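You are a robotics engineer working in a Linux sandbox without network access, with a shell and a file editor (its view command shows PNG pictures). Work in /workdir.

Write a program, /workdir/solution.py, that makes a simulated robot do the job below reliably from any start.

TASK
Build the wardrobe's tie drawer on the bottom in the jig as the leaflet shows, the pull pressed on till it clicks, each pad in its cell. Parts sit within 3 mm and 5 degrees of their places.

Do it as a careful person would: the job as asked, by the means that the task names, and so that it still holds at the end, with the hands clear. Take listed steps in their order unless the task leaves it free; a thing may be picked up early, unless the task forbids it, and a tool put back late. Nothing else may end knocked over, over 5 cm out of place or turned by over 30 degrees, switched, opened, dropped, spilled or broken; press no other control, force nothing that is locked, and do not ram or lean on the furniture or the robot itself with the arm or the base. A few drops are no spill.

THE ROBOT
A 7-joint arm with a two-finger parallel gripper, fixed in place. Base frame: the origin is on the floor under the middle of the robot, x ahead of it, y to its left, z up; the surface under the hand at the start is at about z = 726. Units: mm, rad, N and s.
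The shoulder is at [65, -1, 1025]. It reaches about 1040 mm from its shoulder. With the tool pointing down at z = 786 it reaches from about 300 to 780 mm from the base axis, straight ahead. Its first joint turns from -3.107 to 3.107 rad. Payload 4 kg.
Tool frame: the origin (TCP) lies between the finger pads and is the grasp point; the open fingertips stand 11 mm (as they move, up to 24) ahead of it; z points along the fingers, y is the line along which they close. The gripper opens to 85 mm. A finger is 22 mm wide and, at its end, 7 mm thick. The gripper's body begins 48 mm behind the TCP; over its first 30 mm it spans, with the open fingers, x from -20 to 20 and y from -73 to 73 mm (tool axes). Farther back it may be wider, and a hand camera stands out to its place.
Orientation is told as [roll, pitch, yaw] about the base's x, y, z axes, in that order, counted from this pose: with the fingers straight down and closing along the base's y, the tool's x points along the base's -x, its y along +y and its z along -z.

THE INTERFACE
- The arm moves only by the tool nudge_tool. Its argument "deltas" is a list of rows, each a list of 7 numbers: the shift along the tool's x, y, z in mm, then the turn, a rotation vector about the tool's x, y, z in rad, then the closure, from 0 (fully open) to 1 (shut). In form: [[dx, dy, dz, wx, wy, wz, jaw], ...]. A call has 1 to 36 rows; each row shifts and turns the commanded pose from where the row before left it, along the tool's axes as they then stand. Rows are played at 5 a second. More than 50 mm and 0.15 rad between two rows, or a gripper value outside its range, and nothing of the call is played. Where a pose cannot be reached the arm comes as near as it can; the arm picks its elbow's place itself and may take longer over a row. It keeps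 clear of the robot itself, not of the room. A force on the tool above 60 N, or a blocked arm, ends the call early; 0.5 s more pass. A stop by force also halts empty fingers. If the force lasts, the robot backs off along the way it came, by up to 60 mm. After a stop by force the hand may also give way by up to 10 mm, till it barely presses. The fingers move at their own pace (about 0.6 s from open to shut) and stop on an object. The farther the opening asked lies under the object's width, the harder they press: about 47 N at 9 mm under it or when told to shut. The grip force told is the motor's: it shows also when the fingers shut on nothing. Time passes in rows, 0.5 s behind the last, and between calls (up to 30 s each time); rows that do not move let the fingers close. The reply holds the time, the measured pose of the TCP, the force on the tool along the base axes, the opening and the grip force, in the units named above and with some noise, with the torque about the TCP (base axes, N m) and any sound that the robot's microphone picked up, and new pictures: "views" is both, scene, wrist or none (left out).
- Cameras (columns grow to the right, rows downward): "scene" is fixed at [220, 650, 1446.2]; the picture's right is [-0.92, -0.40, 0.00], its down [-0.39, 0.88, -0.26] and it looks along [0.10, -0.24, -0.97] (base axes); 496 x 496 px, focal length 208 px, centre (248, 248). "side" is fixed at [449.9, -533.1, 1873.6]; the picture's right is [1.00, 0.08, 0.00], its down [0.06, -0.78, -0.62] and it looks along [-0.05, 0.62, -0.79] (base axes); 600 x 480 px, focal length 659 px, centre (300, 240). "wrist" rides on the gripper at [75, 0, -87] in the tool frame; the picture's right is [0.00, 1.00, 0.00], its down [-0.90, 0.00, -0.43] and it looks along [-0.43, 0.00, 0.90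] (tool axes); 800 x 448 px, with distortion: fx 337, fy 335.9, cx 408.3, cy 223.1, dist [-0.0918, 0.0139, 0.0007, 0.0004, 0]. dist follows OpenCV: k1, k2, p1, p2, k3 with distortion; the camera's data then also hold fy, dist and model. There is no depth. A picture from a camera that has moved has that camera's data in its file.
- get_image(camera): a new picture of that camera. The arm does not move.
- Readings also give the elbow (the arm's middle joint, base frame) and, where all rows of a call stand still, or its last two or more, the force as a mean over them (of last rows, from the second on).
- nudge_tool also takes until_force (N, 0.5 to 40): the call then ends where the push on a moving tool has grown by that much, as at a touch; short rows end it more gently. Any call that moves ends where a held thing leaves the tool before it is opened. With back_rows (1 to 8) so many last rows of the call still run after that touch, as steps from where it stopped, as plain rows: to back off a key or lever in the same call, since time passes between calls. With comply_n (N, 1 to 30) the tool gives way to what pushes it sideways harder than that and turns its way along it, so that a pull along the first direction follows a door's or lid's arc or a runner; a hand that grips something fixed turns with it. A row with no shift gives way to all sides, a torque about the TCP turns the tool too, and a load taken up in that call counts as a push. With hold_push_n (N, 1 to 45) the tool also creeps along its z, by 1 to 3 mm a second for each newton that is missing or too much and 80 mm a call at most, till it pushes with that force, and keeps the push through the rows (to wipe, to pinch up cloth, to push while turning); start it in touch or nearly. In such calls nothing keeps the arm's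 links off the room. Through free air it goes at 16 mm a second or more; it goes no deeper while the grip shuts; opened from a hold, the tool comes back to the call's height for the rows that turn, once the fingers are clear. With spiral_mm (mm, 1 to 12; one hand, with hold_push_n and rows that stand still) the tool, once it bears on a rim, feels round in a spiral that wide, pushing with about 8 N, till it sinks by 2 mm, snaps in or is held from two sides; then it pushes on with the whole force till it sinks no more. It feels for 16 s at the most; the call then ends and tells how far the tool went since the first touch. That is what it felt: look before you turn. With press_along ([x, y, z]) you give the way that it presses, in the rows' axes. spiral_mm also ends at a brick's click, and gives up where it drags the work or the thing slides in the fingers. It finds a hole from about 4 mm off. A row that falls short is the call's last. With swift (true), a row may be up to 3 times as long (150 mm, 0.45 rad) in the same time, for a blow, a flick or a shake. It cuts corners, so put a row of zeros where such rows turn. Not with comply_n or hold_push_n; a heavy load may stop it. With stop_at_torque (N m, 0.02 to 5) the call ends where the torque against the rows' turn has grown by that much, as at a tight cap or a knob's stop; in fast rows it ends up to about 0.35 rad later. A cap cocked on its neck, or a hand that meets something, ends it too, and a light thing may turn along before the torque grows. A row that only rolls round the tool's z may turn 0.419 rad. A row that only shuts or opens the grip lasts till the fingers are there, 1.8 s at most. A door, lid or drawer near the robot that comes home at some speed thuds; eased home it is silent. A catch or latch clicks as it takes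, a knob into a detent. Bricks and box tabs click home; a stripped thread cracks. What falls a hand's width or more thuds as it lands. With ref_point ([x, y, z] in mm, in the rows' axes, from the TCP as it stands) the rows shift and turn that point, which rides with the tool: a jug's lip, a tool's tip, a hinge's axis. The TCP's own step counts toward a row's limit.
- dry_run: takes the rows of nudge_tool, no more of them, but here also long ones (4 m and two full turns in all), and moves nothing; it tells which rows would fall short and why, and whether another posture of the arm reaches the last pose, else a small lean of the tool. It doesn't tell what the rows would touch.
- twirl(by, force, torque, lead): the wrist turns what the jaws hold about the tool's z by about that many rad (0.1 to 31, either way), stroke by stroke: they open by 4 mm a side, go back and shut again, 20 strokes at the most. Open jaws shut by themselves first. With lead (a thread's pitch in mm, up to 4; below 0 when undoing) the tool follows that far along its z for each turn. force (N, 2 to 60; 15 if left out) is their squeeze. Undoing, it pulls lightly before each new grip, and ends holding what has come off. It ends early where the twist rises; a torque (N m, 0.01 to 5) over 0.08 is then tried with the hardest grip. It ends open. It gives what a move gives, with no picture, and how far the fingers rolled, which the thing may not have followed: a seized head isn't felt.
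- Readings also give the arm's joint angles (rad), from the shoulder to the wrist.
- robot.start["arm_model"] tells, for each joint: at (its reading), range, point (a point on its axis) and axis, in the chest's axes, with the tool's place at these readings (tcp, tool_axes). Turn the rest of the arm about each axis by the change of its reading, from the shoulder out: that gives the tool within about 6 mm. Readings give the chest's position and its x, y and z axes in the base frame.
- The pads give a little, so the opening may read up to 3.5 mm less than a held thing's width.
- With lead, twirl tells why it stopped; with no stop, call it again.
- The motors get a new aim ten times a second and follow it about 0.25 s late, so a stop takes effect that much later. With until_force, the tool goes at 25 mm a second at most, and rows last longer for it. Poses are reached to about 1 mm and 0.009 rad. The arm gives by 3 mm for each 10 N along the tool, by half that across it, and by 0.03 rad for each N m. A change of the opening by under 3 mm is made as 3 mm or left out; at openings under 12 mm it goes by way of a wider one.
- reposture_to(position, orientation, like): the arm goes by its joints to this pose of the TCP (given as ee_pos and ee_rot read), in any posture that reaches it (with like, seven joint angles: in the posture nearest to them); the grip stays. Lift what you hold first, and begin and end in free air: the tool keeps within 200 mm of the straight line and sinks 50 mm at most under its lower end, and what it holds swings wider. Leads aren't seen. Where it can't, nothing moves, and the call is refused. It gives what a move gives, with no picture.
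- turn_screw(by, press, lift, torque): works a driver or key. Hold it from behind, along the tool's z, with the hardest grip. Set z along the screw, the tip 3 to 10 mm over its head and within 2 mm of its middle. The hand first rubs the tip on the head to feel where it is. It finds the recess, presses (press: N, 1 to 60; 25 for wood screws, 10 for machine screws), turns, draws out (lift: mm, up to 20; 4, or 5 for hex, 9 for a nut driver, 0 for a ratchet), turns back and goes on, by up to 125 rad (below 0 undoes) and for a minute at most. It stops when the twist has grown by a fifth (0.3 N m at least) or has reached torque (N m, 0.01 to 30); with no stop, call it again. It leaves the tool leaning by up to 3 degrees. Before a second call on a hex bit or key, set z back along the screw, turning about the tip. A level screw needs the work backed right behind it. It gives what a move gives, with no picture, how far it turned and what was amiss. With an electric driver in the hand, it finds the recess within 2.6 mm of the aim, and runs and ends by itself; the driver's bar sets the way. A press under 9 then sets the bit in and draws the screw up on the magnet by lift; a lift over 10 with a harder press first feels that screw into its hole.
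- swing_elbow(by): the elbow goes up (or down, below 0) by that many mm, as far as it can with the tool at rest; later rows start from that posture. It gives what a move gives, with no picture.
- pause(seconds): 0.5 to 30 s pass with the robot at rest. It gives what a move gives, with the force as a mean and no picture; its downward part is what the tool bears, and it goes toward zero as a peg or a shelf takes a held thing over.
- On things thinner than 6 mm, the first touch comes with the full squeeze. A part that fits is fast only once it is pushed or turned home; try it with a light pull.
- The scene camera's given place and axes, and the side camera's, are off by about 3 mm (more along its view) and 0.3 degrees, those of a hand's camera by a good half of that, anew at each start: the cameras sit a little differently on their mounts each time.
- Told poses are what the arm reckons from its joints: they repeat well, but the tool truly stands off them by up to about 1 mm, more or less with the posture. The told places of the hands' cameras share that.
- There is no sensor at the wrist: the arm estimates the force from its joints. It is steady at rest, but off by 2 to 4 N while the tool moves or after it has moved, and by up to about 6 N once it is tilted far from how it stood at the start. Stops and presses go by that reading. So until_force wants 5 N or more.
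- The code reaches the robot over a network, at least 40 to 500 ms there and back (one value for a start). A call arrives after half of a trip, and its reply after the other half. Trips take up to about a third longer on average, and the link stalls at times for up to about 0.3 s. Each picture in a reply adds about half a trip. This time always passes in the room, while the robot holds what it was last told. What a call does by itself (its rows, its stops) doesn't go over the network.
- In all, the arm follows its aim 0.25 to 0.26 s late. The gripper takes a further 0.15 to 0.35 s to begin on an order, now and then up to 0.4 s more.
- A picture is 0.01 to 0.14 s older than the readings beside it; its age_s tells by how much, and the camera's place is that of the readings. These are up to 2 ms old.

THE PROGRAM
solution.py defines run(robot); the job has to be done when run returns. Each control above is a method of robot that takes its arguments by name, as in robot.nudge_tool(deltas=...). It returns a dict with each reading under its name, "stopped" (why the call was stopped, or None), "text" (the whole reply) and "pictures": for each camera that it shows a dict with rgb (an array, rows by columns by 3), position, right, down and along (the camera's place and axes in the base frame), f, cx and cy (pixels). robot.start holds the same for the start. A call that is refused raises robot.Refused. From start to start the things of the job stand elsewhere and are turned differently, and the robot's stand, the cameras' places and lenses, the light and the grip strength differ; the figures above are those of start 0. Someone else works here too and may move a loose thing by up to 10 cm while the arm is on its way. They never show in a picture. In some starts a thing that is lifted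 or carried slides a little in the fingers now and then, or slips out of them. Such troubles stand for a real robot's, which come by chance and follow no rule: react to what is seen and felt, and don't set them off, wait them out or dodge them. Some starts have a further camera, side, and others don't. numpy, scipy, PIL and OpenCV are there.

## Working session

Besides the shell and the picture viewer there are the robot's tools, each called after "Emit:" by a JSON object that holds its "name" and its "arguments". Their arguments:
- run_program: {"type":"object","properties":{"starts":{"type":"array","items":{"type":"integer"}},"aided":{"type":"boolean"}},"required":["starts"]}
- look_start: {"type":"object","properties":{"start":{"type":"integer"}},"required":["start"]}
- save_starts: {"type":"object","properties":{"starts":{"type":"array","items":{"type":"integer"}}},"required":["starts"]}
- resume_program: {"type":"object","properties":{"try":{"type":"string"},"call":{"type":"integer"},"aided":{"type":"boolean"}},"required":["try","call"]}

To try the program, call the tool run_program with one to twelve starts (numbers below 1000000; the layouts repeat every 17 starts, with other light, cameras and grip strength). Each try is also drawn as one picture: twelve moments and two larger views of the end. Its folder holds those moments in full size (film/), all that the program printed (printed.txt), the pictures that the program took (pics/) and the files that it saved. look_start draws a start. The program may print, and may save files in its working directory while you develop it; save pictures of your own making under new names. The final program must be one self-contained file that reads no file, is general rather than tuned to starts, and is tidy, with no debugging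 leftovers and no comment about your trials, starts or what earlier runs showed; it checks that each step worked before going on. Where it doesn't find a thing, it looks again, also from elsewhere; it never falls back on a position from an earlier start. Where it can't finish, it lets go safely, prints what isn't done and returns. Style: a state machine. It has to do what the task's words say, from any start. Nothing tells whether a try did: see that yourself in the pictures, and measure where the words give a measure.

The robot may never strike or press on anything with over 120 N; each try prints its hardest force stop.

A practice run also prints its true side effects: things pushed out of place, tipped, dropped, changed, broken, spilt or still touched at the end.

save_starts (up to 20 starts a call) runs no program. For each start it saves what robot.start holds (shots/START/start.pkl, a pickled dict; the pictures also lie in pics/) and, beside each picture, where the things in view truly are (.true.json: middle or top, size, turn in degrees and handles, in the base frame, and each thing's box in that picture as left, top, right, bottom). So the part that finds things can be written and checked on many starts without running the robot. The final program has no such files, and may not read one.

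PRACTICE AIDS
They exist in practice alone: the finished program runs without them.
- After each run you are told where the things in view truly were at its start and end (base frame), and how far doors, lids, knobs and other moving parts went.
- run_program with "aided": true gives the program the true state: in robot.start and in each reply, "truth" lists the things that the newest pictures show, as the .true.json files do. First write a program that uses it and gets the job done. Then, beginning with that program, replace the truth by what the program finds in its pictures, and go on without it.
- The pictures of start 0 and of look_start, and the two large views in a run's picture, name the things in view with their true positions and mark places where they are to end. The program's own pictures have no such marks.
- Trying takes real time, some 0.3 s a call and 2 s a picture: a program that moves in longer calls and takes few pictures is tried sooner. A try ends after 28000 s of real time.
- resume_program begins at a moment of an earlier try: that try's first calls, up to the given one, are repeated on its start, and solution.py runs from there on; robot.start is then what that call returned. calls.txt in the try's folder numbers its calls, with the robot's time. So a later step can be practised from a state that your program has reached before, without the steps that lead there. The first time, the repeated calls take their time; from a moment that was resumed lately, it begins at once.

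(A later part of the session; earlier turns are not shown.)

```bash
cd /workdir && cat src/c_jig.py src/c_parts.py
```

```text
# ---------------------------------------------------------------- the jig and the bench

BOTTOM_HEIGHT = 741.0
BENCH = -21.0
FELT = (113.5, 89.5)
BOTTOM = (138.0, 102.0)


def felt_outline(eye):
    return edges(rectangle(*FELT, corner=4), COOL, 6)


def find_jig(view):
    """The drawer bottom is a felt rectangle in a wooden border; its front faces the robot."""
    step, half = 6.0, 600
    centre = Frame([*view.camera.p[:2], BOTTOM_HEIGHT])
    image, seen = view.plan(centre, half, step)
    best, jig = 0.0, None
    for yaw in np.arange(0, 180, 3) * DEG:
        x, y = patch(180, step, yaw)
        template = np.where((x < BOTTOM[0]) & (y < BOTTOM[1]), 1.0, np.nan)
        template[(x < FELT[0]) & (y < FELT[1])] = 0
        score = correlate(warmth(image), seen, template)
        row, column = np.unravel_index(np.argmax(score), score.shape)
        if score[row, column] > best:
            best = score[row, column]
            jig = centre @ Frame.level(column * step - half, row * step - half, 0, yaw)
    if best < 0.7:
        return None
    if jig.inverse([0, 0, 0])[1] > 0:
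        jig = jig.moved([0, 0, 0, 0, 0, np.pi])
    jig, shares = fit_frame([view], felt_outline, jig, [5, 5, 5, 0, 0, 3], (8, 4, 2))
    return jig if shares.min() > 0.6 else None


def calibrate(views, eye):
    """Finds the jig's place and the camera's seat on the hand together, from the felt's edges."""
    def placement(view, x):
        return (view.tool @ eye.moved(x[:6])).inverse.moved(x[6:12])

    spread = [2, 2, 3, 0.003, 0.003, 0.003, 4, 4, 4, 0.0005, 0.0005, 0.02]
    x, shares = fit_outline(views, felt_outline, placement, spread, (12, 6, 3, 2))
    return Frame.level(*x[6:9], x[11]), eye.moved(x[:6]), shares.min()


def fingertip(gap):
    """How far the fingertips stand ahead of the TCP."""
    return np.interp(gap, (0, 12, 34, 48, 60, 85), (23.7, 24.5, 23.3, 21.5, 19, 11))


def hand_points(gap):
    """Points on the outside of the fingers, the hand and its camera, in the tool's axes."""
    half, tip = gap / 2, fingertip(gap)
    rings = [(11, half, tip), (11, half + 4, tip), (11, half + 8, tip), (11, half + 12, tip - 20),
             (11, half + 14, tip - 37), (20, min(half + 31, 73), tip - 51), (20, 73, -60), (45, 45, -130),
             (45, 45, -210), (45, 45, -290)]
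    points = [(x * width, side * y, z) for width, y, z in rings for x in (-1, -0.5, 0, 0.5, 1) for side in (-1, 1)]
    return np.array(points + [(x, y, z) for x, z in ((56, -94), (95, -77), (105, -99)) for y in (-22, 0, 22)])


@dataclass
class Block:
    """Something that fills the room under a rectangle."""
    top: Frame
    half: tuple

    def covers(self, points, margin):
        return np.all(np.abs(self.top.inverse(points)[..., :2]) < np.add(self.half, margin), -1)


RACK_FLOOR, SLOT_FLOOR, COMB_TOP = -16.0, -6.0, 2.0
JIG = [Block(Frame((0, 0, -10)), (159, 123)), Block(Frame((0, 0, 0)), (151, 115))]
RACKS = [Block(Frame((-280, 0, RACK_FLOOR)), (91, 80)), Block(Frame((255, 0, RACK_FLOOR)), (77, 80))]
COMBS = [Block(Frame((rack.top.p[0], y, COMB_TOP)), (rack.half[0], 5)) for rack in RACKS for y in (-75, 75)]
BENCH_EDGE = -200.0


def ground(points):
    """The height on which a loose part would stand there; nan in the jig and off the bench."""
    height = np.where(RACKS[0].covers(points, 0) | RACKS[1].covers(points, 0), RACK_FLOOR, BENCH)
    return np.where(JIG[0].covers(points, 0) | (points[..., 1] < BENCH_EDGE), np.nan, height)


def leaflet_height(y):
    """Leaflets lean back on their stands along the far side of the bench."""
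    return BENCH + np.clip((y - 218) * 2.0, 0, 270)


class Room:
    """Tells how high things stand: the known blocks, and what a picture shows around a thing."""
    STEP, HALF = 3.0, 210.0

    def __init__(self, blocks, view=None, thing=None):
        self.blocks, self.clutter = [*JIG, *RACKS, *COMBS, *blocks], None
        if view is None:
            return
        self.centre = np.array([*thing.top.p[:2], BENCH])
        image, seen = view.plan(Frame(self.centre), self.HALF, self.STEP)
        points = grid(Frame(self.centre), self.HALF, self.STEP)
        image = cv2.blur(image, (2, 2))
        tone, light = warmth(image), image.sum(-1)
        bench = seen & (np.abs(tone - np.percentile(tone[seen], 25)) < 0.032)
        level = light / np.median(light[bench])
        bench &= (level > 0.45) & (level < 1.35) & (np.abs(2 * image[..., 1] / (image[..., ::2].sum(-1) + 1) - 1) < 0.12)
        own = thing.covers(points, 8)
        free = cv2.morphologyEx((bench | own).astype(np.uint8), cv2.MORPH_CLOSE, np.ones((2, 2)))
        patches = cv2.connectedComponents(free)[1]
        free = patches == patches[len(patches) // 2, len(patches) // 2]
        known = np.any([block.covers(points, 10) for block in self.blocks], 0)
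        leaflets = leaflet_height(points[..., 1])
        shaded = np.maximum.accumulate(~free & (leaflets > BENCH + 25), 0) & ~own
        height = np.maximum(np.where(shaded, leaflets, BENCH), np.where(seen & ~free & ~known, BENCH + 35, BENCH))
        self.clutter = cv2.dilate(height.astype(np.float32), np.ones((3, 3)))

    def heights(self, points, margin):
        height = leaflet_height(points[:, 1])
        if self.clutter is not None:
            cells = np.round((points[:, :2] - self.centre[:2] + self.HALF) / self.STEP).astype(int)
            inside = np.all((cells >= 0) & (cells < len(self.clutter)), 1)
            height[inside] = self.clutter[cells[inside, 1], cells[inside, 0]]
        for block in self.blocks:
            height = np.where(block.covers(points, margin), np.maximum(height, block.top.p[2]), height)
        return height

    def overlap(self, tool, gap, margin):
        """How far each point of the hand lies under the top of what stands there."""
        points = tool(hand_points(gap))
        return self.heights(points, margin) - points[:, 2]


# ---------------------------------------------------------------- the parts

class Part:
    """A part of the kit. Its axes: the origin amid its top face, x along it, z up."""
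    turns = 1           # in how many turns about z it looks the same
    sides = 2           # from how many sides it can be gripped
    leans = (0, 10, -10, 20, -20)       # how the hand may lean along it, in degrees
    rolls = (0, 4, -4, 8, -8)           # and how it may lean across it
    spans = (1,)        # along which of its axes the jaws can span it
    grip_at = 0.0       # how far from its middle it is gripped, so that its near end shows
    dowels = 0.0
    outward = 0.0       # how far towards its -y it is set in, to clear the ends that it joins

    def __init__(self, name, size, home):
        self.name, self.size = name, size
        self.home = Frame.level(*home[:3], home[3] * DEG)
        self.pose = None        # where it stands
        self.store = None       # where it can be put back

    @property
    def block(self):
        return Block(self.pose, (self.size[0] / 2, self.size[1] / 2))

    @property
    def gap(self):
        return self.size[1] + 13

    @property
    def foot(self):
        return -UP * (self.size[2] + self.dowels)

    @property
    def middle(self):
        return -UP * self.size[2] / 2

    @property
    def corners(self):
        return np.array([(x * self.size[0], y * self.size[1], z)
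                         for x, y, z in product((-0.5, 0.5), (-0.5, 0.5), (0, self.foot[2]))])

    def top_at(self, p):
        """How high its top is when it stands at p."""
        return ground(p) - self.foot[2]

    def stands(self, pose):
        return bool(pose.tilt < 8 * DEG and abs(pose.p[2] - self.top_at(pose.p)) < 7)

    def grounded(self, view, pose):
        """Pose stood level on the ground, where the view shows it."""
        sight = view.camera.p - pose.p
        return Frame.level(*(pose.p + sight * np.nan_to_num(self.top_at(pose.p) - pose.p[2]) / sight[2]), pose.yaw)

    def alike(self, pose):
        """The placements in which the part looks the same."""
        return [pose @ Frame(R=spin(2 * np.pi * k / self.turns)) for k in range(self.turns)]

    def grips(self):
        """Tool poses, in the part's axes, that hold it across its width."""
        for side, lean, roll in product(range(self.sides), np.radians(self.leans), np.radians(self.rolls)):
            yaw = 2 * np.pi * side / self.sides
            R = spin(yaw) @ rotation([roll, 0, 0]) @ rotation([0, lean, 0]) @ FINGERS_DOWN
            depth = self.depth - 11 * abs(np.sin(lean)) - self.size[1] / 2 * abs(np.sin(roll))
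            tips = -heading(yaw) * (self.grip_at + self.depth / 2 * np.tan(lean)) - UP * depth
            yield Frame(tips - R[:, 2] * fingertip(self.size[1]), R)

    def takes(self):
        """Tool poses that take it from above however it lies, with the width gripped and the depth."""
        for k, side, lean, depth in product(self.spans, (-1, 1), np.radians((0, 25, -25)), (24, 18, 13, 9, 5)):
            closing = side * self.pose.R[:, k]
            if abs(closing[2]) < 0.75:
                ahead = rotation(closing * lean) @ unit(closing * closing[2] - UP)
                half = np.min(np.divide(self.size, 2) / np.maximum(np.abs(self.pose.R.T @ ahead), 1e-6))
                depth = min(depth, 2 * half - 1)
                yield (Frame(self.pose(self.middle) + ahead * (depth - half - fingertip(self.size[k])),
                             np.array([np.cross(closing, ahead), closing, ahead]).T), self.size[k], depth)

    def locate(self, views, around, others):
        """The placements, tilted or not, in which the views show such parts, other than the known ones."""
        return []

    def fit(self, view, guess, spread, reaches):
        return fit_frame([view], lambda eye: self.edges, guess, spread, reaches)

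    def measure(self, view, guess):
        """Its place at rest near guess, if the picture shows it there."""
        pose, shares = self.fit(view, guess, (4, 4, 0.5, 0, 0, 3), (12, 6, 3, 2))
        NOTE('measure', fmt(guess.inverse @ pose), shares.round(2))
        return pose if shares.min() > 0.55 else None

    def in_place(self, view):
        """How it sits at its home, if the picture shows it there."""
        pose, shares = self.fit(view, self.home, (1, 1, 0.1, 0, 0, 0.5), (4, 3, 2))
        NOTE('HOME', self.name, fmt(self.home.inverse @ pose), shares.round(2))
        return pose if shares[1] > 0.4 else None

    def follow(self, view, guess):
        """Its place in the fingers, where it may have slid or tilted."""
        best, most = None, 0.0
        for slide in (*range(0, 1 - int(self.depth), -3), 3):
            pose, shares = self.fit(view, raised(guess, slide), (3, 0.3, 3, 0, 2, 0.3), (5, 3, 2, 2))
            if shares.min() > 0.5 and shares.sum() > most + 0.1:
                best, most = pose, shares.sum()
        NOTE('follow', best and fmt(guess.inverse @ best), round(most, 2))
        return best


class Panel(Part):
    """A wall or divider. Grooves open towards its +y; notches go right across its top."""
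    depth, spans = 22.0, (1, 2)

    def __init__(self, name, size, home, rack, entry, joint, grooves=(), notches=(), grip_at=0.0, tail=0.0, recess=0.0):
        super().__init__(name, size, home)
        self.pose = self.store = Frame.level(rack[0], 0, SLOT_FLOOR + size[2], rack[1] * DEG)
        self.entry, self.joint, self.grip_at, self.dark = entry, joint, grip_at, recess > 0
        self.turns = 1 if grooves else 2
        self.dowels = 7.0 if tail else 0.0
        self.outward = 0.55 if recess else 0.25 if grooves and not tail else 0.0
        self.edges = self.top_edges(list(grooves), list(notches), tail, recess)

    def top_at(self, p):
        return SLOT_FLOOR + self.size[2] if ground(p) == RACK_FLOOR else super().top_at(p)

    def top_edges(self, grooves, notches, tail, recess):
        half, side = self.size[0] / 2, self.size[1] / 2
        tint, end = ANY if self.dark else BRIGHT, min(side - 1, 2.5)

        def height(x):
            return -2.0 if abs(x) < recess else 0.0

        def stretches(cuts):
            marks = [-half, half] + [middle + s * width / 2 for middle, width in cuts for s in (-1, 1)]
            marks = sorted(marks + ([-recess, -recess, recess, recess] if recess else []))
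            return [(a + 1.5, b - 1.5, height((a + b) / 2)) for a, b in zip(marks[::2], marks[1::2]) if b - a > 5]

        def walls(middle, width, low, high):
            a, b, z = middle - width / 2, middle + width / 2, height(middle) if width < 20 else 0.0
            return [((a, low, z), (a, high, z)), ((b, high, z), (b, low, z))]

        flanks = [((b, side, z), (a, side, z)) for a, b, z in stretches(grooves + notches)]
        flanks += [((a, -side, z), (b, -side, z)) for a, b, z in stretches(notches)]
        cuts = [wall for cut in grooves for wall in walls(*cut, side - 3.4, side - 1.2)]
        cuts += [walls(*cut, -end, end)[1] for cut in notches]
        cuts += walls(0, 2 * recess, -end, end) if recess else []
        x = half + tail
        ends = [((x, -end, 0), (x, end, 0)), ((-x, end, 0), (-x, -end, 0))]
        return np.vstack([edges(flanks, tint, 3), edges(ends, tint, 0.5)] + ([edges(cuts, BRIGHT, 0.5)] if cuts else []))

    def measure(self, view, guess):
        fits = [self.fit(view, guess @ Frame(R=spin(yaw)), (4, 3, 0.5, 0, 0, 2), (10, 5, 3, 2)) for yaw in (0, np.pi)]
        NOTE('measure', [(fmt(guess.inverse @ f), s.round(2)) for f, s in fits])
        pose, shares = max(fits, key=lambda fit: fit[1].sum())
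        return pose if shares.min() > 0.55 else None

    def search(self, view):
        """Looks for a narrow top face of the right length, standing on the bench or in a rack."""
        step, half = 1.5, 330
        length, inner, outer = (round(v / step) for v in (self.size[0], self.size[1] / 2 - 1.8, self.size[1] / 2 + 2.5))
        found = []
        for floor, top in ((BENCH, BENCH - self.foot[2]), (RACK_FLOOR, SLOT_FLOOR + self.size[2])):
            centre = Frame([*view.camera.p[:2], top])
            image, seen = view.plan(centre, half, step)
            light, tone = image @ np.float32([0.6, 0.4, 0]), warmth(image)
            bench = np.median(light[seen])
            wood = seen & (tone > np.percentile(tone[seen], 20) + 0.05) & ((light < 0.85 * bench) if self.dark else (light > bench))
            layers = np.dstack([light, wood, ground(grid(centre, half, step)) == floor]).astype(np.float32)
            middle = (len(layers) - 1) / 2
            for yaw in np.arange(0, 180, 1.5):
                turned = cv2.warpAffine(layers, cv2.getRotationMatrix2D((middle, middle), yaw, 1), layers.shape[:2])
                light = turned[..., 0]
                falls = [np.roll(light, s * inner, 0) - np.roll(light, s * outer, 0) for s in (-1, 1)]
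                ridge = np.clip(np.minimum(*(np.abs(falls) if self.dark else falls)) / 15, 0, 1) * turned[..., 1]
                beyond = cv2.blur(ridge, (10, 1))
                reach = length // 2 + 10
                score = cv2.blur(ridge, (length, 1)) - 0.3 * (np.roll(beyond, reach, 1) + np.roll(beyond, -reach, 1))
                score *= turned[..., 2]
                row, column = np.unravel_index(np.argmax(score), score.shape)
                pose = centre @ Frame(R=spin(yaw * DEG)) @ Frame(((column - middle) * step, (row - middle) * step, 0))
                found.append((score[row, column], pose))
        return strongest(found, 0.4, 20)


class Pull(Part):
    """The edge pull: a plate with a lip at -y and a channel for the drawer front at +y."""
    depth, grip_at, entry, joint = 10.5, 5.0, (9, 3), 45
    CHANNEL = 8.8
    edges = edges(rectangle(45, 17, corner=2), BRIGHT, 2)

    def grips(self):
        """Only those from which the camera sees the ribs at its end."""
        return [grip for grip in super().grips() if abs(grip(CAMERA_IN_TOOL)[0]) > 56]

    def search(self, view):
        step, half = 3.0, 390
        centre = Frame([*view.camera.p[:2], BENCH + self.size[2]])
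        image, seen = view.plan(centre, half, step)
        white = image.min(-1) / np.median(image.min(-1)[seen])
        found = []
        for yaw in np.arange(0, 180, 5) * DEG:
            x, y = patch(63, step, yaw)
            template = np.where((x < 55) & (y < 27), 0.0, np.nan)
            template[(x < 45) & (y < 17)] = 1
            score = correlate(np.clip(white, 1, 1.4), seen, template)
            row, column = np.unravel_index(np.argmax(score), score.shape)
            found.append((score[row, column], centre @ Frame.level(column * step - half, row * step - half, 0, yaw)))
        return strongest(found, 0.6, 40)

    def channel_side(self, view, pose):
        """Above 0 if the channel lies on pose's +y side: the middle rib, seen at the end, is nearer to it."""
        end = 45 * np.sign(pose.inverse(view.camera.p)[0])
        across, down = np.meshgrid([-0.5, 0, 0.5], np.arange(-7, -2.9, 0.5))
        ribs = [np.mean(view.colours_at(pose(np.stack([np.full(across.shape, end), across + y, down], -1))))
                for y in (1.6, -1.6)]
        return (ribs[0] - ribs[1]) / (sum(ribs) + 20)


class Pad(Part):
    """A square pad with rounded edges: a blue cushion, or a red ring pad of three rolls."""
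    sides, depth, spans = 4, 18.0, (0, 1)
    leans = (0, 12, -12, 22, -22, 32, -32)

    def __init__(self, name, cell, ribbed):
        height, self.rounding, self.turns = (30, 5.4, 2) if ribbed else (34, 9.3, 4)
        super().__init__(name, (48, 48, height), (*cell, height, 0))
        self.ribbed = ribbed

    def outline(self, eye):
        flat = 24 - self.rounding
        across = np.r_[np.linspace(-flat, -13, 4), -2, 0, 2, np.linspace(13, flat, 4)] if self.ribbed else np.linspace(-flat, flat, 11)
        upright = np.linspace(-1, 1, 5) * (self.size[2] / 2 - self.rounding)
        return silhouette(self.size, self.rounding, eye, (across, across, upright), BRIGHT)

    def masked(self, view):
        """The view with all that has the pad's colour in white, and the rest in black."""
        image = view.rgb.astype(np.float32) + 6
        greys = image[(np.ptp(image, axis=2) < 0.3 * image.max(2)) & (image.max(2) > 50)]
        grey = np.median(greys[warmth(greys) <= np.median(warmth(greys))], 0)
        red, green, blue = np.moveaxis(np.log(cv2.GaussianBlur(image, (3, 3), 0.6) / grey), -1, 0)
        strength = np.minimum(red - green - 0.55, blue - green + 0.45) if self.ribbed else blue - red - 0.25
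        masked = copy(view)
        masked.rgb = np.repeat(np.clip(0.5 + strength / 0.2, 0, 1)[..., None] * 100, 3, axis=2).astype(np.uint8)
        return masked

    def fit(self, view, guess, spread, reaches):
        return fit_frame([self.masked(view)], self.outline, guess, spread, reaches, bloom=0.7)

    def search(self, view):
        step, half = 2.0, 400
        centre = Frame([*view.camera.p[:2], BENCH + self.size[2] - self.rounding])
        image, seen = self.masked(view).plan(centre, half, step)
        mask = cv2.morphologyEx((seen & (image[..., 0] > 50)).astype(np.uint8), cv2.MORPH_CLOSE, np.ones((3, 3)))
        depth = cv2.distanceTransform(mask, cv2.DIST_L2, 5) * step
        slope = [cv2.Sobel(cv2.GaussianBlur(mask.astype(np.float32), (0, 0), 1.5), -1, *d) for d in ((1, 0), (0, 1))]
        fourfold = np.hypot(*slope) * np.exp(4j * np.arctan2(slope[1], slope[0]))
        rows, columns = np.indices(mask.shape)
        found = []
        while depth.max() > 13 and len(found) < 8:
            row, column = np.unravel_index(np.argmax(depth), depth.shape)
            distance = np.hypot(rows - row, columns - column) * step
            near = (distance < 33) & (mask > 0)
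            if depth.max() < 34:
                found.append(centre @ Frame.level(columns[near].mean() * step - half, rows[near].mean() * step - half,
                                                  self.rounding, np.angle(fourfold[distance < 38].sum()) / 4))
            depth[distance < max(40, 1.6 * depth.max())] = 0
        return found

    def locate(self, views, around, others):
        step, half = 4.0, 240
        masks, levels = [self.masked(view) for view in views], np.arange(BENCH - 8, 110, step)
        points = np.array([grid(Frame([*around[:2], z]), half, step) for z in levels])
        seen = np.array([mask.shows(mask.camera.inverse(points)) for mask in masks])
        filled = np.array([mask.colours_at(points)[..., 0] > 30 for mask in masks])
        depth = distance_transform_edt(np.all(filled | ~seen, 0) & (seen.sum(0) > 1)) * step
        depth[(levels < BENCH + 12) | (levels > 90)] = 0
        for other in others:
            depth[np.linalg.norm(points - other.pose(other.middle), axis=-1) < 30 * isinstance(other, Pad)] = 0
        found = []
        while depth.max() > 12 and len(found) < 4:
            centre = points[depth > depth.max() - 0.1][0]
            depth[np.linalg.norm((points - centre)[..., :2], axis=-1) < 38] = 0
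            fits = [fit_frame(masks, self.outline, Frame(centre, spin(yaw) @ rotation([tilt, 0, 0])) @ Frame(-self.middle),
                              (6, 6, 6, 12, 12, 12), (12, 6, 3, 2), bloom=0.5)
                    for yaw, tilt in product(np.arange(0, 180, 30) * DEG, np.arange(0, 180, 45) * DEG)]
            pose, shares = max(fits, key=lambda fit: fit[1].sum() + 0.1 * abs(fit[0].R[2, 2]))
            NOTE('located', fmt(pose), shares.round(2))
            flipped = pose @ Frame(2 * self.middle, rotation([np.pi, 0, 0]))
            found.append((shares.mean(), pose if pose.R[2, 2] > 0 else flipped))
        return strongest(found, 0.4, 30)

    def in_place(self, view):
        """Shadows in the cell take on a ring pad's colour, so its rolls are fitted instead."""
        pose, shares = self.fit(view, self.home, (3, 3, 12, 0, 0, 3), (16, 8, 4, 2))
        NOTE('HOME', self.name, fmt(self.home.inverse @ pose), shares.round(2))
        if shares.mean() < 0.5 or np.any(np.abs(pose.p - self.home.p) > (6, 6, 13)):
            return None
        level = self.home, (3, 3, 0.1, 0, 0, 3), (7, 4, 2) if self.ribbed else (12, 6, 3, 2)
        rolls = np.vstack([edges(np.add(rectangle(22.8, 6.6, 3), (0, y, -2.5)), RED, 1.5) for y in (-16, 0, 16)])
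        return (fit_frame([view], lambda eye: rolls, *level, bloom=0.7) if self.ribbed else self.fit(view, *level))[0]

    def measure(self, view, guess):
        """A ring pad's x axis runs along its rolls."""
        pose = super().measure(view, guess)
        if pose and self.ribbed:
            face = cv2.GaussianBlur(view.plan(pose, 16, 1.0)[0][..., 0], (0, 0), 1)
            if np.abs(np.diff(face, axis=0)).sum() < np.abs(np.diff(face, axis=1)).sum():
                return pose @ Frame(R=spin(np.pi / 2))
        return pose


def strongest(found, least, apart):
    """The best few of (score, placement), each some way from the better ones."""
    kept = []
    for score, pose in sorted(found, key=lambda item: -item[0]):
        if score > least and all(np.linalg.norm(pose.p[:2] - other.p[:2]) > apart for other in kept):
            NOTE('candidate', round(float(score), 2), fmt(pose))
            kept.append(pose)
    return kept[:4]


def kit():
    """The parts in the leaflet's order, with their places in the drawer: x, y, top, yaw."""
    side = dict(size=(179, 12, 48), entry=(7, 2), joint=70, grooves=[(-31, 7), (31, 7)], grip_at=18, tail=6.5)
    wall = dict(entry=(48, 40), joint=120, grooves=[(-120, 9.5), (-58.5, 7), (0, 7), (58.5, 7), (120, 9.5)])
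    long = dict(size=(235, 6, 36), entry=(48, 40), joint=117, notches=[(-58.5, 9), (0, 9), (58.5, 9)])
    short = dict(size=(187, 6, 36), entry=(60, 40), joint=93, grip_at=13)
    return [
        Panel("left side", home=(-120, 0, 48, -90), rack=(-205, -90), **side),
        Panel("right side", home=(120, 0, 48, 90), rack=(-255, 90), **side),
        Panel("front", (276, 12, 60), home=(0, -96, 60, 0), rack=(-355, -90), recess=45.5, **wall),
        Panel("back", (276, 12, 48), home=(0, 96, 48, 180), rack=(-305, -90), **wall),
        Panel("near long divider", home=(0, -31, 36, 0), rack=(195, 90), **long),
        Panel("far long divider", home=(0, 31, 36, 0), rack=(225, 90), **long),
        Panel("left short divider", home=(-58.5, 0, 36, 90), rack=(255, 90), **short),
        Panel("middle short divider", home=(0, 0, 36, 90), rack=(285, 90), **short),
        Panel("right short divider", home=(58.5, 0, 36, 90), rack=(315, 90), **short),
        Pull("pull", (90, 34, 11), (0, -104.8, 60, 0)),
        Pad("left watch cushion", (-87.75, -62), ribbed=False),
        Pad("middle watch cushion", (-29.25, -62), ribbed=False),
        Pad("right watch cushion", (29.25, -62), ribbed=False),
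        Pad("near ring pad", (87.75, 0), ribbed=True),
        Pad("far ring pad", (87.75, 62), ribbed=True),
    ]
```

```bash
cd /workdir && cat src/d_arm.py src/z_dev.py mkres.py
```

```text
# ---------------------------------------------------------------- the arm

STIFFNESS = 2.5     # N for each mm that the tool is held back along its z
EASY_RADIUS = 510.0


class Trouble(Exception):
    """A step did not work out; the message says how."""


class Linkage:
    """The arm's kinematics, to tell what it reaches and to choose a plain elbow-up posture."""

    def __init__(self, start):
        model = start["arm_model"]
        self.chest = Frame(start["chest position"], np.array(start["chest axes"]).T)
        self.rest, self.limits = np.array(model["at"]), np.array(model["range"])
        self.points, self.axes = np.array(model["point"]), np.array(model["axis"], float)
        self.axes /= np.linalg.norm(self.axes, axis=1, keepdims=True)
        self.tool = Frame(model["tcp"], np.array(model["tool_axes"]).T)

    def forward(self, joints):
        link, points, axes = self.chest, [], []
        for point, axis, R in zip(self.points, self.axes,
                                  rotation(self.axes * (joints - self.rest)[:, None])):
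            points.append(link(point))
            axes.append(link.R @ axis)
            link = link @ Frame(point - R @ point, R)
        tool = link @ self.tool
        return tool, np.hstack([np.cross(axes, tool.p - points) / 300, axes]).T

    def posture(self, goal):
        """Joint angles that put the tool at goal (base frame) with some margin, or None."""
        bearing = np.arctan2(goal.p[1], goal.p[0] - self.points[0, 0])
        joints = np.array([bearing, 0.6, 0, 1.5, 0, 1.0, wrap(yaw_and_lean(goal.R)[0] - bearing - np.pi)])
        free = [0, 1, 3, 4, 5, 6]
        for _ in range(25):
            tool, slope = self.forward(joints)
            miss = np.r_[(goal.p - tool.p) / 300, Rotation.from_matrix(goal.R @ tool.R.T).as_rotvec()]
            if np.abs(miss).max() < 1e-3:
                clear = np.all(np.abs(joints - self.limits.mean(1)) < np.ptp(self.limits, axis=1) / 2 - 0.08)
                return joints if clear and joints[3] > 0.33 and joints[5] > 0.2 else None
            slope = slope[:, free]
            joints[free] += np.clip(np.linalg.solve(slope.T @ slope + 1e-4 * np.eye(6), slope.T @ miss), -0.4, 0.4)
        return None


class Arm:
    """Moves the hand to poses in the work frame, and takes pictures."""

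    def __init__(self, robot):
        self.robot, self.reply = robot, robot.start
        self.linkage = Linkage(robot.start)
        self.work = Frame()
        self.aim, self.gap = self.tool, self.opening
        self.clicked = False
        picture = robot.start["pictures"]["wrist"]
        u, _, vt = np.linalg.svd(np.array([picture[axis] for axis in ("right", "down", "along")]).T)
        self.eye = Frame(CAMERA_IN_TOOL, self.tool.R.T @ u @ vt)

    @property
    def tool(self):
        R = Rotation.from_euler("xyz", self.reply["ee_rot"]).as_matrix() @ FINGERS_DOWN
        return self.work.inverse @ Frame(self.reply["ee_pos"], R)

    @property
    def opening(self):
        return self.reply["opening"]

    @property
    def give(self):
        """How far the tool is held up from its aim (mm), and tipped about its closing line (degrees)."""
        return np.array([self.tool.p[2] - self.aim.p[2], (self.aim.inverse @ self.tool).R[2, 0] / DEG])

    def caught(self, free):
        """Whether the arm gives more than it did in free air; this tells of a touch finer than its force."""
        NOTE('GIVE', (self.give - free).round(2))
        return bool(np.any(np.abs(self.give - free) > (1.5, 0.28)))

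    def work_in(self, frame):
        """From now on poses are told in frame."""
        self.aim = frame.inverse @ self.aim
        self.work = self.work @ frame

    def reaches(self, *goals):
        return all(self.linkage.posture(self.work @ goal) is not None for goal in goals)

    def easy_yaw(self, p):
        """The yaw that leaves the last joint in the middle of its range at p."""
        towards = self.work.inverse(self.linkage.points[0]) - p
        return np.arctan2(towards[1], towards[0])

    def strain(self, tool):
        """How awkward a pose is for the wrist."""
        yaw, lean = yaw_and_lean(tool.R)
        return wrap(yaw - self.easy_yaw(tool.p)) ** 2 + 20 * np.linalg.norm(lean) + 100 * abs(tool.R[2, 1])

    def path(self, start, goal, stride):
        """Poses from start to goal that turn the way round that the last joint allows."""
        (yaw0, lean0), (yaw1, lean1) = yaw_and_lean(start.R), yaw_and_lean(goal.R)
        easy0, easy1 = self.easy_yaw(start.p), self.easy_yaw(goal.p)
        turn = wrap(yaw1 - easy1) + wrap(easy1 - easy0) - wrap(yaw0 - easy0)
        if abs(wrap(turn)) < 0.3:
            turn = wrap(turn)
        count = int(0.999 + max(np.linalg.norm(goal.p - start.p) / stride,
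                                (abs(turn) + np.linalg.norm(lean1 - lean0)) / 0.14))
        return [tool_frame(start.p + t * (goal.p - start.p), yaw0 + t * turn, lean0 + t * (lean1 - lean0))
                for t in np.linspace(0, 1, count + 1)]

    def detour(self, start, goal):
        """A waypoint amid the arm's range, if the straight way leads out of that range."""
        poses = self.path(start, goal, 45)
        if self.reaches(*poses[1:-1]):
            return []
        middle = poses[len(poses) // 2]
        radius = np.linalg.norm((self.work(middle.p) - self.linkage.points[0])[:2])
        return [Frame(middle.p + heading(self.easy_yaw(middle.p)) * (radius - EASY_RADIUS), middle.R)]

    def move(self, *goals, gap=None, stride=45, halt=2, rest=0, picture=False, **options):
        """Goes through the goals, halting briefly at each; tells whether nothing stopped it."""
        self.gap = self.gap if gap is None else gap
        still, rows = [[0] * 6], []
        for goal in goals:
            poses = self.path(self.aim, goal, stride)
            steps = [before.inverse @ after for before, after in zip(poses, poses[1:])]
            leg = [[*step.p, *Rotation.from_matrix(step.R).as_rotvec()] for step in steps]
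            rows += (still * halt if rows and leg else []) + leg
            self.aim = goal
        jaw = float(np.clip(1 - self.gap / 85, 0, 1))
        rows = [[*map(float, row), jaw] for row in rows + still * rest or still]
        while rows:
            call, rows = rows[:36], rows[36:]
            views = "wrist" if picture and not rows else "none"
            self.reply = self.robot.nudge_tool(deltas=call, views=views, **options)
            LOG('move', self, options)
            self.clicked |= any(sound in str(self.reply.get("heard")) for sound in ("snap", "click"))
            if self.reply["stopped"]:
                self.aim = self.tool
                return False
        return True

    def go(self, *goals, **options):
        """A move through free air, which has to arrive."""
        for _ in range(3):
            if not self.move(*goals, **options):
                raise Trouble(f"the hand was stopped on its way ({self.reply['stopped']})")
            off = self.aim.inverse @ self.tool
            if np.linalg.norm(off.p) < 3 and Rotation.from_matrix(off.R).magnitude() < DEG:
                return
            goals, self.aim = [self.aim], self.tool
            if np.linalg.norm(self.reply["wrist_force"]) > 12:
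                raise Trouble("the hand met something on its way")
        raise Trouble("the hand did not reach its place")

    def look(self, *goals, **options):
        self.go(*goals, rest=1, picture=True, **options)
        return self.view()

    def view(self):
        """The picture that came with the last move."""
        LOG('view', self, None)
        return View(self.reply["pictures"]["wrist"], self.tool, self.eye, self.opening)

    def settle(self, goal, point):
        """Brings a point that rides with the tool over its place at goal. The arm passes over
        very small steps, so it backs off and comes in again until its readings are close."""
        for attempt in range(2, 12):
            miss = (self.tool(point) - goal(point)) * [1, 1, 0]
            turn = wrap(self.tool.yaw - goal.yaw)
            shifts, turns = np.linalg.norm(miss) > 0.25 + attempt / 50, abs(turn) > (0.07 + attempt / 150) * DEG
            if not (shifts or turns):
                return
            aim = Frame(self.aim.p - shifts * miss / attempt, spin(-turn * turns / attempt) @ self.aim.R)
            self.move(Frame(aim.p + shifts * np.array([2.5, 2.5, 0]), spin(turns * 1.6 * DEG) @ aim.R), aim)

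    def wiggle(self, radius, sink):
        """Goes once round a small level circle and back to its middle, that much lower."""
        middle = raised(self.aim, -sink)
        circle = [Frame(middle.p + radius * heading(middle.yaw + angle), middle.R) for angle in np.arange(10) * np.pi / 4]
        self.move(*circle, middle, halt=0, rest=1)

    def lower(self, z, force, stride=8):
        """Goes straight down to z or to a touch; tells whether it got there."""
        goal = at_height(self.aim, z)
        if self.move(goal, stride=stride, until_force=force):
            return True
        self.aim = at_height(goal, self.tool.p[2])
        return False

    def press(self, force):
        """Pushes straight down with about that force and eases off; returns how far the tool sank."""
        start = self.tool.p[2]
        self.move(at_height(self.aim, start - force / STIFFNESS), stride=4, rest=2)
        sunk = start - self.tool.p[2]
        self.move(at_height(self.aim, start - sunk), stride=8)
        return sunk

    def grip(self, gap):
        self.move(gap=gap, rest=1)

    def reposture(self, goal):
        target = self.work @ goal
        turn = Rotation.from_matrix(target.R @ FINGERS_DOWN).as_euler("xyz")
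        self.reply = self.robot.reposture_to(position=target.p.tolist(), orientation=turn.tolist(),
                                             like=self.linkage.posture(target).tolist())
        self.aim = goal


def viewpoint(eye, yaw, tilt=0.0):
    """The tool pose with the camera at eye; at a tilt of 25 degrees it looks straight down."""
    R = tool_frame(eye, yaw, heading(yaw + np.pi / 2) * tilt).R
    return Frame(np.array(eye, float) - R @ CAMERA_IN_TOOL, R)




import pickle, os, traceback
VIEWS, NOTES = [], []
RNG = np.random.default_rng(int.from_bytes(os.urandom(4), 'little'))
DEV = dict(dict(rough=0, drop={}, stop=(), resume=None, padoff=0, until=None), **DEV)
ROUGH = RNG.random() < DEV['rough']
FIRST = {}
def PECK(job):
    p = np.array(PECKS[job.pecks % len(PECKS)], float)
    if ROUGH and job.part.name not in FIRST:
        FIRST[job.part.name] = 1
        k = RNG.integers(3); a = RNG.uniform(.7, 2.0) * RNG.choice([-1, 1])
        p = np.array([[a, 0, 0], [0, a, a], [0, a, 0] if RNG.random() < .5 else [0, 0, a]][k])
    NOTE('PECK', job.pecks, p.round(2))
    return p
def fmt(f):
    return '(%.2f %.2f %.2f | %.2f %.2f %.2f)' % (*f.p, *(Rotation.from_matrix(f.R).as_rotvec() / DEG))
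def LOG(what, arm, extra):
    r = arm.reply
    if what == 'view':
        VIEWS.append(dict(pic={k: v for k, v in r['pictures']['wrist'].items() if k != 'rgb'}, opening=r['opening'], work=(arm.work.p, arm.work.R), eye=(arm.eye.p, arm.eye.R), tool=(arm.tool.p, arm.tool.R), clock=r['clock'], truth=r.get('truth'),
                          others=JOB[0].todo and [(p.name, p.pose.p, p.pose.R) for p in JOB[0].others()], start=START))
        NOTE('  view', len(VIEWS) - 1)
    else:
        t = arm.tool; y, l = yaw_and_lean(t.R)
        NOTE('  t=%.1f' % r['clock'], t.p.round(1), 'yaw %.1f' % (y / DEG), (l / DEG).round(1), 'off', (t.p - arm.aim.p).round(1), 'F', (arm.work.R.T @ r['wrist_force']).round(0), 'M', (arm.work.R.T @ r['torque']).round(2), 'op', r['opening'], r['grasp_force'], extra or '', (r['stopped'] or '')[:60],
             *[k + ':' + str(r[k]) for k in r if k not in ('clock', 'ee_pos', 'ee_rot', 'wrist_force', 'torque', 'opening', 'grasp_force', 'joint angles', 'elbow', 'chest position', 'chest axes', 'stopped', 'text', 'pictures', 'truth', 'mean force', "joints allow a turn about the tool's z of")])
def NOTE(*a):
    NOTES.append(' '.join(map(str, a)))
class Stop(Exception): pass
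class Proxy:
    """Practice only: lets go of the part in mid-carry, to see what the recovery makes of it."""
    def __init__(s, robot):
        s.robot, s.start, s.Refused, s.reposture_to, s.done, s.calls = robot, robot.start, robot.Refused, robot.reposture_to, set(), 0
        s.one = RNG.choice(DEV['drop']['one']) if 'one' in DEV['drop'] else None
    def nudge_tool(s, deltas, **k):
        job = JOB[0]; state = [n for n in NOTES[-40:] if n.startswith('##')][-1:] 
        s.calls += 1
        if s.calls > 4000: raise Stop('calls')
        if job.todo and job.held is not None and state and state[0].split()[1] in ('check_grip', 'lay_pad') and job.part.name not in s.done:
            s.done.add(job.part.name)
            if s.one == len(job.built) or RNG.random() < DEV['drop'].get(type(job.part).__name__, 0):
                n = int(RNG.integers(1, max(2, len(deltas) - 2))); jaw = 1 - (job.width + 8) / 85
                NOTE('FORCED', job.part.name, n, len(deltas))
                deltas = [d if i < n else [*d[:6], jaw] for i, d in enumerate(deltas)][:n + 3]
                s.robot.nudge_tool(deltas=deltas, views='none')
                r = dict(s.robot.nudge_tool(deltas=[[0] * 6 + [1.0]] * 2, views='none')); r['stopped'] = 'forced: the held thing left the tool'
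                return r
        return s.robot.nudge_tool(deltas=deltas, **k)
JOB, START = [], {}
_find_fallen, _landing, _next_part = Job.find_fallen, Job.landing, Job.next_part
def find_fallen(self):
    nxt = _find_fallen(self)
    if type(self.part).__name__ in DEV['stop'] and nxt != self.approach: raise Stop('fallen')
    return nxt
def landing(self, held):
    c, home, fall = _landing(self, held)
    if home and DEV['padoff'] and isinstance(self.part, Pad):
        home = Frame(home.p + [0, FIRST.setdefault('off' + self.part.name, RNG.choice([-1, 1]) * DEV['padoff']), 0], home.R)
    return c, home, fall
def next_part(self):
    if DEV['until'] and len(self.built) >= DEV['until']: raise Stop('until')
    return _next_part(self)
Job.find_fallen, Job.landing, Job.next_part = find_fallen, landing, next_part
def run(robot):
    np.set_printoptions(suppress=True, linewidth=200)
    NOTE('ROUGH', ROUGH)
    try:
        proxy = Proxy(robot); R = DEV['resume']
        if R:
            NOTE(list(robot.start))
            proxy.start = {**R['start'], **robot.start, 'pictures': {'wrist': dict(right=[1, 0, 0], down=[0, 1, 0], along=[0, 0, 1])}}
        START.update({k: proxy.start[k] for k in ('arm_model', 'chest position', 'chest axes')})
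        job = Job(proxy); JOB.append(job)
        if R:
            job.arm.work_in(Frame(*R['work'])); job.arm.eye = Frame(*R['eye'])
            job.built, job.todo = job.todo[:R['n']], job.todo[R['n']:]
            for p in job.built: p.pose = p.home
            job.find_jig = job.next_part
        job.run()
    except Stop as e:
        NOTE('STOP', e); print('stop', e)
    except Exception:
        NOTE(traceback.format_exc()); print(traceback.format_exc()[-600:])
    finally:
        pickle.dump(VIEWS, open('views.pkl', 'wb'))
        open('notes.txt', 'w').write('\n'.join(NOTES) + '\n')
# usage: mkres.py TRY N "extra dev options" : builds solution.py to resume just before part N; prints the call number
import sys,pickle,re,subprocess,numpy as np
t,n=sys.argv[1],int(sys.argv[2]); M=pickle.load(open(f'runs/{t}/views.pkl','rb'))[-1]
st=M.get('start') or pickle.load(open(f"shots/{t.split('start')[1]}/start.pkl",'rb'))
L=open(f'runs/{t}/notes.txt').read().split('\n'); i=[k for k,l in enumerate(L) if l.startswith('## next_part')][n]
clock=float(re.search(r't=([\d.]+)',[l for l in L[:i] if l.startswith('  t=')][-1]).group(1))
C=[l.split() for l in open(f'runs/{t}/calls.txt') if l[0].isdigit()]; call=min(C,key=lambda c:abs(float(c[1])-clock))
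R=dict(n=n,work=[a.tolist() for a in M['work']],eye=[a.tolist() for a in M['eye']],start={k:st[k] for k in('arm_model','chest position','chest axes')})
subprocess.run(['./mk.sh',f'resume={R!r}, {sys.argv[3]}']); print(t,clock,call)
```

```bash
cd /workdir && sed -n 1,290p src/e_job.py
```

```text
# ---------------------------------------------------------------- the job

CLEARANCE = 84.0    # things are carried this high, over the drawer and the racks
AISLE = 130.0       # up to this y the hand is clear of the leaflets however it is turned
PATIENCE = 10       # so many troubles with one part end the job
TIME_LIMIT = 2400.0
NUDGE = 1.8         # a pad that lies farther than this from the middle of its cell is drawn there
LOOKOUTS = [(480, 200), (480, -150), (250, 450), (200, -450)]       # base frame
SURVEY = [(-200, 150), (120, 190), (380, 220), (430, -30), (200, -120), (-250, -100), (-450, 60)]
CALIBRATION = [((-140, 30, 190), 0), ((-160, -30, 240), 0), ((-40, 110, 170), -90), ((40, 130, 230), -90),
               ((140, 30, 190), 180), ((160, -30, 240), 180)]
PECKS = [(0, 0, 0), (0, 0.8, -0.8), (0, -0.8, 0.8), (1.5, 0, 0), (-1.5, 0, 0), (0, 1.5, 1.5), (0, -1.5, -1.5)]


class Job:
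    """The state machine: each state is a method that returns the next one."""

    def __init__(self, robot):
        self.arm = Arm(robot)
        self.todo, self.built = kit(), []
        self.grip = None        # the tool in the axes of the part, as chosen
        self.held = None        # the part in the tool's axes, while it is held
        self.seen = None        # the same, as the last picture in the fingers had it
        self.width = 0.0        # how wide it is where it is held
        self.target = None      # where the held part is to go
        self.room = None        # what stands around the part that is to be picked
        self.suspects = []      # places where the part may lie fallen
        self.felt = False       # whether the fingertips have felt the part at home
        self.survey = SURVEY
        self.troubles = self.pecks = self.nudges = 0

    def run(self):
        state = self.find_jig
        while state:
            exhausted = self.troubles >= PATIENCE or self.arm.reply["clock"] > TIME_LIMIT
            if exhausted and state in (self.approach, self.search, self.find_fallen, self.salvage):
                state = self.finish
            NOTE('##', state.__name__, self.todo and self.part.name)
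            try:
                state = state()
            except (Trouble, self.arm.robot.Refused) as trouble:
                print(f"{self.part.name if self.todo else 'drawer'}: {trouble}")
                NOTE('TROUBLE', trouble)
                self.troubles += 1
                state = self.recover if self.todo and self.troubles < PATIENCE + 3 else None
        print("Not done: " + ", ".join(part.name for part in self.todo) if self.todo else "The drawer is built.")

    # ------------------------------------------------------------ helpers

    @property
    def part(self):
        return self.todo[0]

    def others(self):
        """The other parts whose places are known."""
        own = self.part.pose.p if self.part.pose else np.inf
        return self.built + [part for part in self.todo[1:] if part.pose and np.linalg.norm(part.pose.p - own) > 8]

    def blocks(self):
        return [part.block for part in self.others()]

    def passing(self, tool, held):
        """The tool raised, if need be, so that it and what it holds pass over the work."""
        points = np.vstack([hand_points(self.arm.gap)] + ([held(self.part.corners)] if held else []))
        return raised(tool, max(0, CLEARANCE - tool(points)[:, 2].min()))

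    def route(self, goal):
        """Waypoints to goal that lead over the work and keep out of the leaflets."""
        start, end = (self.passing(pose, self.held) for pose in (self.arm.aim, goal))
        off = start.inverse @ end
        if np.linalg.norm((goal.p - start.p)[:2]) < 15 and Rotation.from_matrix(off.R).magnitude() < 0.2:
            return [goal]
        aisle = [Frame((pose.p[0], min(pose.p[1], AISLE), pose.p[2]), pose.R) for pose in (start, end)]
        return [start, aisle[0], *self.arm.detour(*aisle), aisle[1], end, goal]

    def look_at(self, point, distance, aside=(0, 0)):
        """A picture from as nearly above the point as the arm and the leaflets allow, or None."""
        yaw = self.arm.easy_yaw(point)
        point = point + spin(yaw) @ [*aside, 0]
        for tilt in np.array([25, 15, 35, 5, 45, -5, 55]) * DEG:
            slant = tilt - 25 * DEG
            tool = viewpoint(point + distance * (UP * np.cos(slant) + heading(yaw) * np.sin(slant)), yaw, tilt)
            if self.arm.reaches(tool) and Room([]).overlap(tool, 85, 0).max() < -20:
                return self.arm.look(*self.route(tool), gap=85)
        return None

    def overview(self):
        return self.look_at(np.array([0, -30, 0]), 280)

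    def landing(self, held):
        """The handiest way to put the part home as it is held: its cost, placement and fall."""
        part, room, ways = self.part, Room([part.block for part in self.built]), [(np.inf, None, 0)]
        for home in part.alike(part.home):
            tool = home @ held.inverse
            fall = max(0, room.overlap(tool, part.size[1] + 6, 1).max() + 2) if isinstance(part, Pad) else 0
            if self.arm.reaches(tool, self.passing(tool, held)):
                ways.append((fall / 4 + self.arm.strain(tool), home, fall))
        return min(ways, key=lambda way: way[0])

    def fitted(self, home):
        """Home, shifted as the parts that it joins are shifted from theirs."""
        shifts = np.zeros((2, 3))
        for shift, point in zip(shifts, home([(-self.part.joint, 0, 0), (self.part.joint, 0, 0)])):
            for mate in self.built:
                if mate.block.covers(point, 3):
                    shift += home.R.T @ (mate.pose(mate.home.inverse(point)) - point)
        NOTE('mates', shifts.round(2).tolist())
        return self.offset(home, shifts[:, 0].mean(), *(shifts[:, 1] - self.part.outward))

    def offset(self, pose, along, first, second):
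        """Pose shifted lengthwise, and sideways at the part's first and second joint."""
        return pose @ Frame.level(along, (first + second) / 2, 0, (second - first) / (2 * self.part.joint))

    def holding(self):
        return self.arm.reply["grasp_force"] > 2 and -4 < self.arm.opening - self.width < 2.5

    def close_on(self, width, **options):
        self.width = width
        self.arm.grip(0)
        self.arm.move(rest=1, **options)
        if not self.holding():
            raise Trouble("the fingers did not get it")

    def let_go(self, gap):
        self.arm.grip(gap)
        self.held = None
        self.arm.go(self.arm.aim.moved([0, 0, -30, 0, 0, 0]), stride=15)

    def study_grip(self, view, rest):
        """Measures how the part sits in the fingers while it still rests on the ground."""
        part = self.part
        fit, shares = part.fit(view, rest, (1, 0.5, 0.1, 0, 0, 0.3), (5, 3, 2))
        NOTE('gripped', fmt(rest.inverse @ fit), shares.round(2))
        rest = fit if shares.min() > 0.5 else rest
        if isinstance(part, Pull) and part.channel_side(view, rest) < 0:
            about = Frame(R=spin(np.pi))
            rest, part.pose, self.grip = rest @ about, part.pose @ about, about @ self.grip
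        unroll = [0, 0, 0, -(self.grip @ view.tool.inverse @ rest).R[2, 1], 0, 0]
        self.held, self.seen = (view.tool.inverse @ pose.moved(unroll) for pose in (rest, part.follow(view, rest) or rest))

    def watch(self, view):
        """Follows the part if it has slid in the fingers; gripped in its middle, it slides straight down."""
        part, before = self.part, view.tool @ self.seen
        now = part.follow(view, before)
        change = before.inverse @ (now or before)
        if abs(change.p[2]) > 1.8 or abs(change.R[2, 0]) > 1.3 * DEG:
            if not part.grip_at and abs(change.R[2, 0]) < 1.3 * DEG:
                change = Frame(change.p * UP)
            NOTE('SLID', fmt(change))
            self.held, self.seen = self.held @ change, self.seen @ change
        off = self.grip @ self.held
        if now is None or abs(off.R[2, 0]) > 8 * DEG or off.p[2] < min(-6, 8 - part.depth):
            raise Trouble("it has slid too far in the fingers")

    def carry(self, tool, **options):
        self.arm.go(*self.route(tool), rest=1, **options)
        if not self.holding():
            raise Trouble("it slipped out of the fingers")

    def touch_top(self, point, yaw):
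        """Sets the shut fingertips on a point, with the hand leaning if it has to."""
        for lean in np.radians((0, 15, 30)):
            R = tool_frame(point, yaw, heading(self.arm.easy_yaw(point) + np.pi / 2) * lean).R
            tool = Frame(point - R[:, 2] * fingertip(0) + UP * 11 * np.sin(lean), R)
            if self.arm.reaches(tool, self.passing(tool, None)):
                self.arm.go(*self.route(raised(tool, 16)), gap=0, rest=2)
                self.arm.lower(tool.p[2] - 5, 6, stride=4)
                return
        raise Trouble("it cannot be reached")

    def drag(self, point, shift, yaw):
        """Draws a thing along by the fingertips on its top."""
        self.touch_top(point, yaw)
        down = raised(self.arm.aim, -3)
        self.arm.move(down, Frame(down.p + shift, down.R), stride=3, rest=1)
        self.arm.go(raised(self.arm.aim, 30), stride=8)

    def try_again(self, why):
        """Lifts the part out of its joints for another go."""
        self.arm.go(self.passing(self.arm.aim, self.held), stride=6)
        self.pecks += 1
        if self.pecks % len(PECKS) == 0:
            self.troubles += 2
            raise Trouble(why)
        return self.check_grip

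    # ------------------------------------------------------------ states: finding things

    def find_jig(self):
        arm = self.arm
        arm.go(at_height(arm.aim, max(arm.aim.p[2], 1090)), gap=85)
        for x, y in LOOKOUTS:
            arm.reposture(viewpoint((x, y, 1170), np.arctan2(y, x) + np.pi, 15 * DEG))
            jig = find_jig(arm.look())
            if jig:
                arm.work_in(jig)
                return self.calibrate
        print("The jig is nowhere to be seen.")
        return None

    def calibrate(self):
        arm = self.arm
        poses = [viewpoint(eye, yaw * DEG) for eye, yaw in CALIBRATION]
        jig, eye, share = calibrate([arm.look(pose) for pose in poses if arm.reaches(pose)] + [self.overview()], arm.eye)
        NOTE('jig', fmt(arm.work @ jig), fmt(arm.eye.inverse @ eye), share)
        if share < 0.6:
            print("The jig cannot be measured.")
            return None
        arm.work_in(jig)
        arm.eye = eye
        return self.next_part

    def next_part(self):
        if not self.todo:
            return self.finish
        self.troubles = self.pecks = self.nudges = 0
        self.room, self.suspects, self.felt = Room(self.blocks()), [], False
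        return self.approach if self.part.pose else self.search

    def search(self):
        """Looks where the part was last seen, then round the bench from where the last search ended."""
        part, suspects = self.part, [self.part.pose.p] if self.part.pose else []
        for spot in [tuple(place[:2]) for place in suspects] + self.survey:
            if spot in self.survey:
                self.survey = [*self.survey[self.survey.index(spot):], *self.survey[:self.survey.index(spot)]]
            view = self.look_at(np.array([*spot, BENCH]), 290)
            guesses = [guess for guess in part.search(view) if np.isfinite(ground(guess.p))] if view else []
            for guess in sorted(guesses, key=lambda guess: np.linalg.norm(guess.p[:2] - spot)):
                close = self.look_at(guess.p, 240)
                for again in part.search(close) if close else []:
                    if np.linalg.norm(again.p - guess.p) < 60:
                        pose = part.measure(close, part.grounded(close, again))
                        if pose:
                            part.pose = part.store = pose
                            self.room = Room(self.blocks(), close, part.block)
                            return self.approach
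                        if all(np.linalg.norm((again.p - place)[:2]) > 100 for place in suspects):
                            suspects.append(again.p)
        self.suspects = [np.zeros(3), *suspects]
        self.troubles += 2
        raise Trouble("it does not stand anywhere")

    def find_fallen(self):
        """Looks from several sides at a place where the part may have fallen."""
        part, spot = self.part, np.array([*self.suspects.pop(0)[:2], 0.0])
        views = [self.look_at(spot, 300, aside) for aside in ((20, 0), (75, -100), (75, 100), (-50, 0))]
        views = [view for view in views if view]
        NOTE('FALLEN', spot.round())
        near = views and part.pose and np.linalg.norm((part.pose.p - spot)[:2]) < 80
        if near and part.stands(part.pose) and part.measure(views[0], part.pose):
            self.suspects = []
            return self.approach
        poses = part.locate(views, spot, self.others()) if len(views) > 2 else []
        for twin in self.todo * (isinstance(part, Pad) and len(views) > 0):
            there = any(np.linalg.norm(twin.home.p - pose.p) < 8 and pose.tilt < 10 * DEG for pose in poses)
            if twin.size == part.size and (there or twin.in_place(views[0])):
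                self.todo.insert(0, self.todo.pop(self.todo.index(twin)))
                self.target, self.suspects = twin.home, []
                return self.inspect
        if not poses:
            return self.find_fallen if self.suspects else self.search
        pose = min(poses, key=lambda pose: np.linalg.norm((pose.p - spot)[:2]) + 500 * part.stands(pose))
        self.suspects = []
        part.pose = part.grounded(views[0], pose) if part.stands(pose) else pose
        self.room = Room(self.blocks())
        return self.approach if part.stands(pose) else self.salvage

    # ------------------------------------------------------------ states: picking

    def approach(self):
        """Brings the open hand over the part, for the best grip, and looks whether it is still there."""
        arm, part, ways = self.arm, self.part, []
        for grip in part.grips():
            tool = part.pose @ grip
            if arm.reaches(tool, self.passing(tool, grip.inverse), raised(tool, 60)):
                crowding = max(self.room.overlap(Frame(tool.p + shift, tool.R), part.gap, 1).max()
                               for shift in ((0, 0, 0), (0, 0, 60), (0, -40, 60)))
                ways.append((3 * max(0, crowding) + arm.strain(tool) + self.landing(grip.inverse)[0], grip))
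        cost, grip = min(ways, key=lambda way: way[0], default=(np.inf, None))
        NOTE('grips', sorted(round(float(way[0]), 1) for way in ways)[:5], fmt(part.pose))
        if np.isinf(cost):
            return self.draw_nearer
        tool = part.pose @ grip
        pose = part.measure(arm.look(*self.route(raised(tool, 60)), gap=part.gap), part.pose)
        if pose is None:
            self.troubles += 1
            return self.search
        turn = round(wrap(part.pose.yaw - pose.yaw) / (np.pi / 2)) * np.pi / 2
        part.pose, self.grip = pose, Frame(R=spin(turn)) @ grip
        return self.grasp
```

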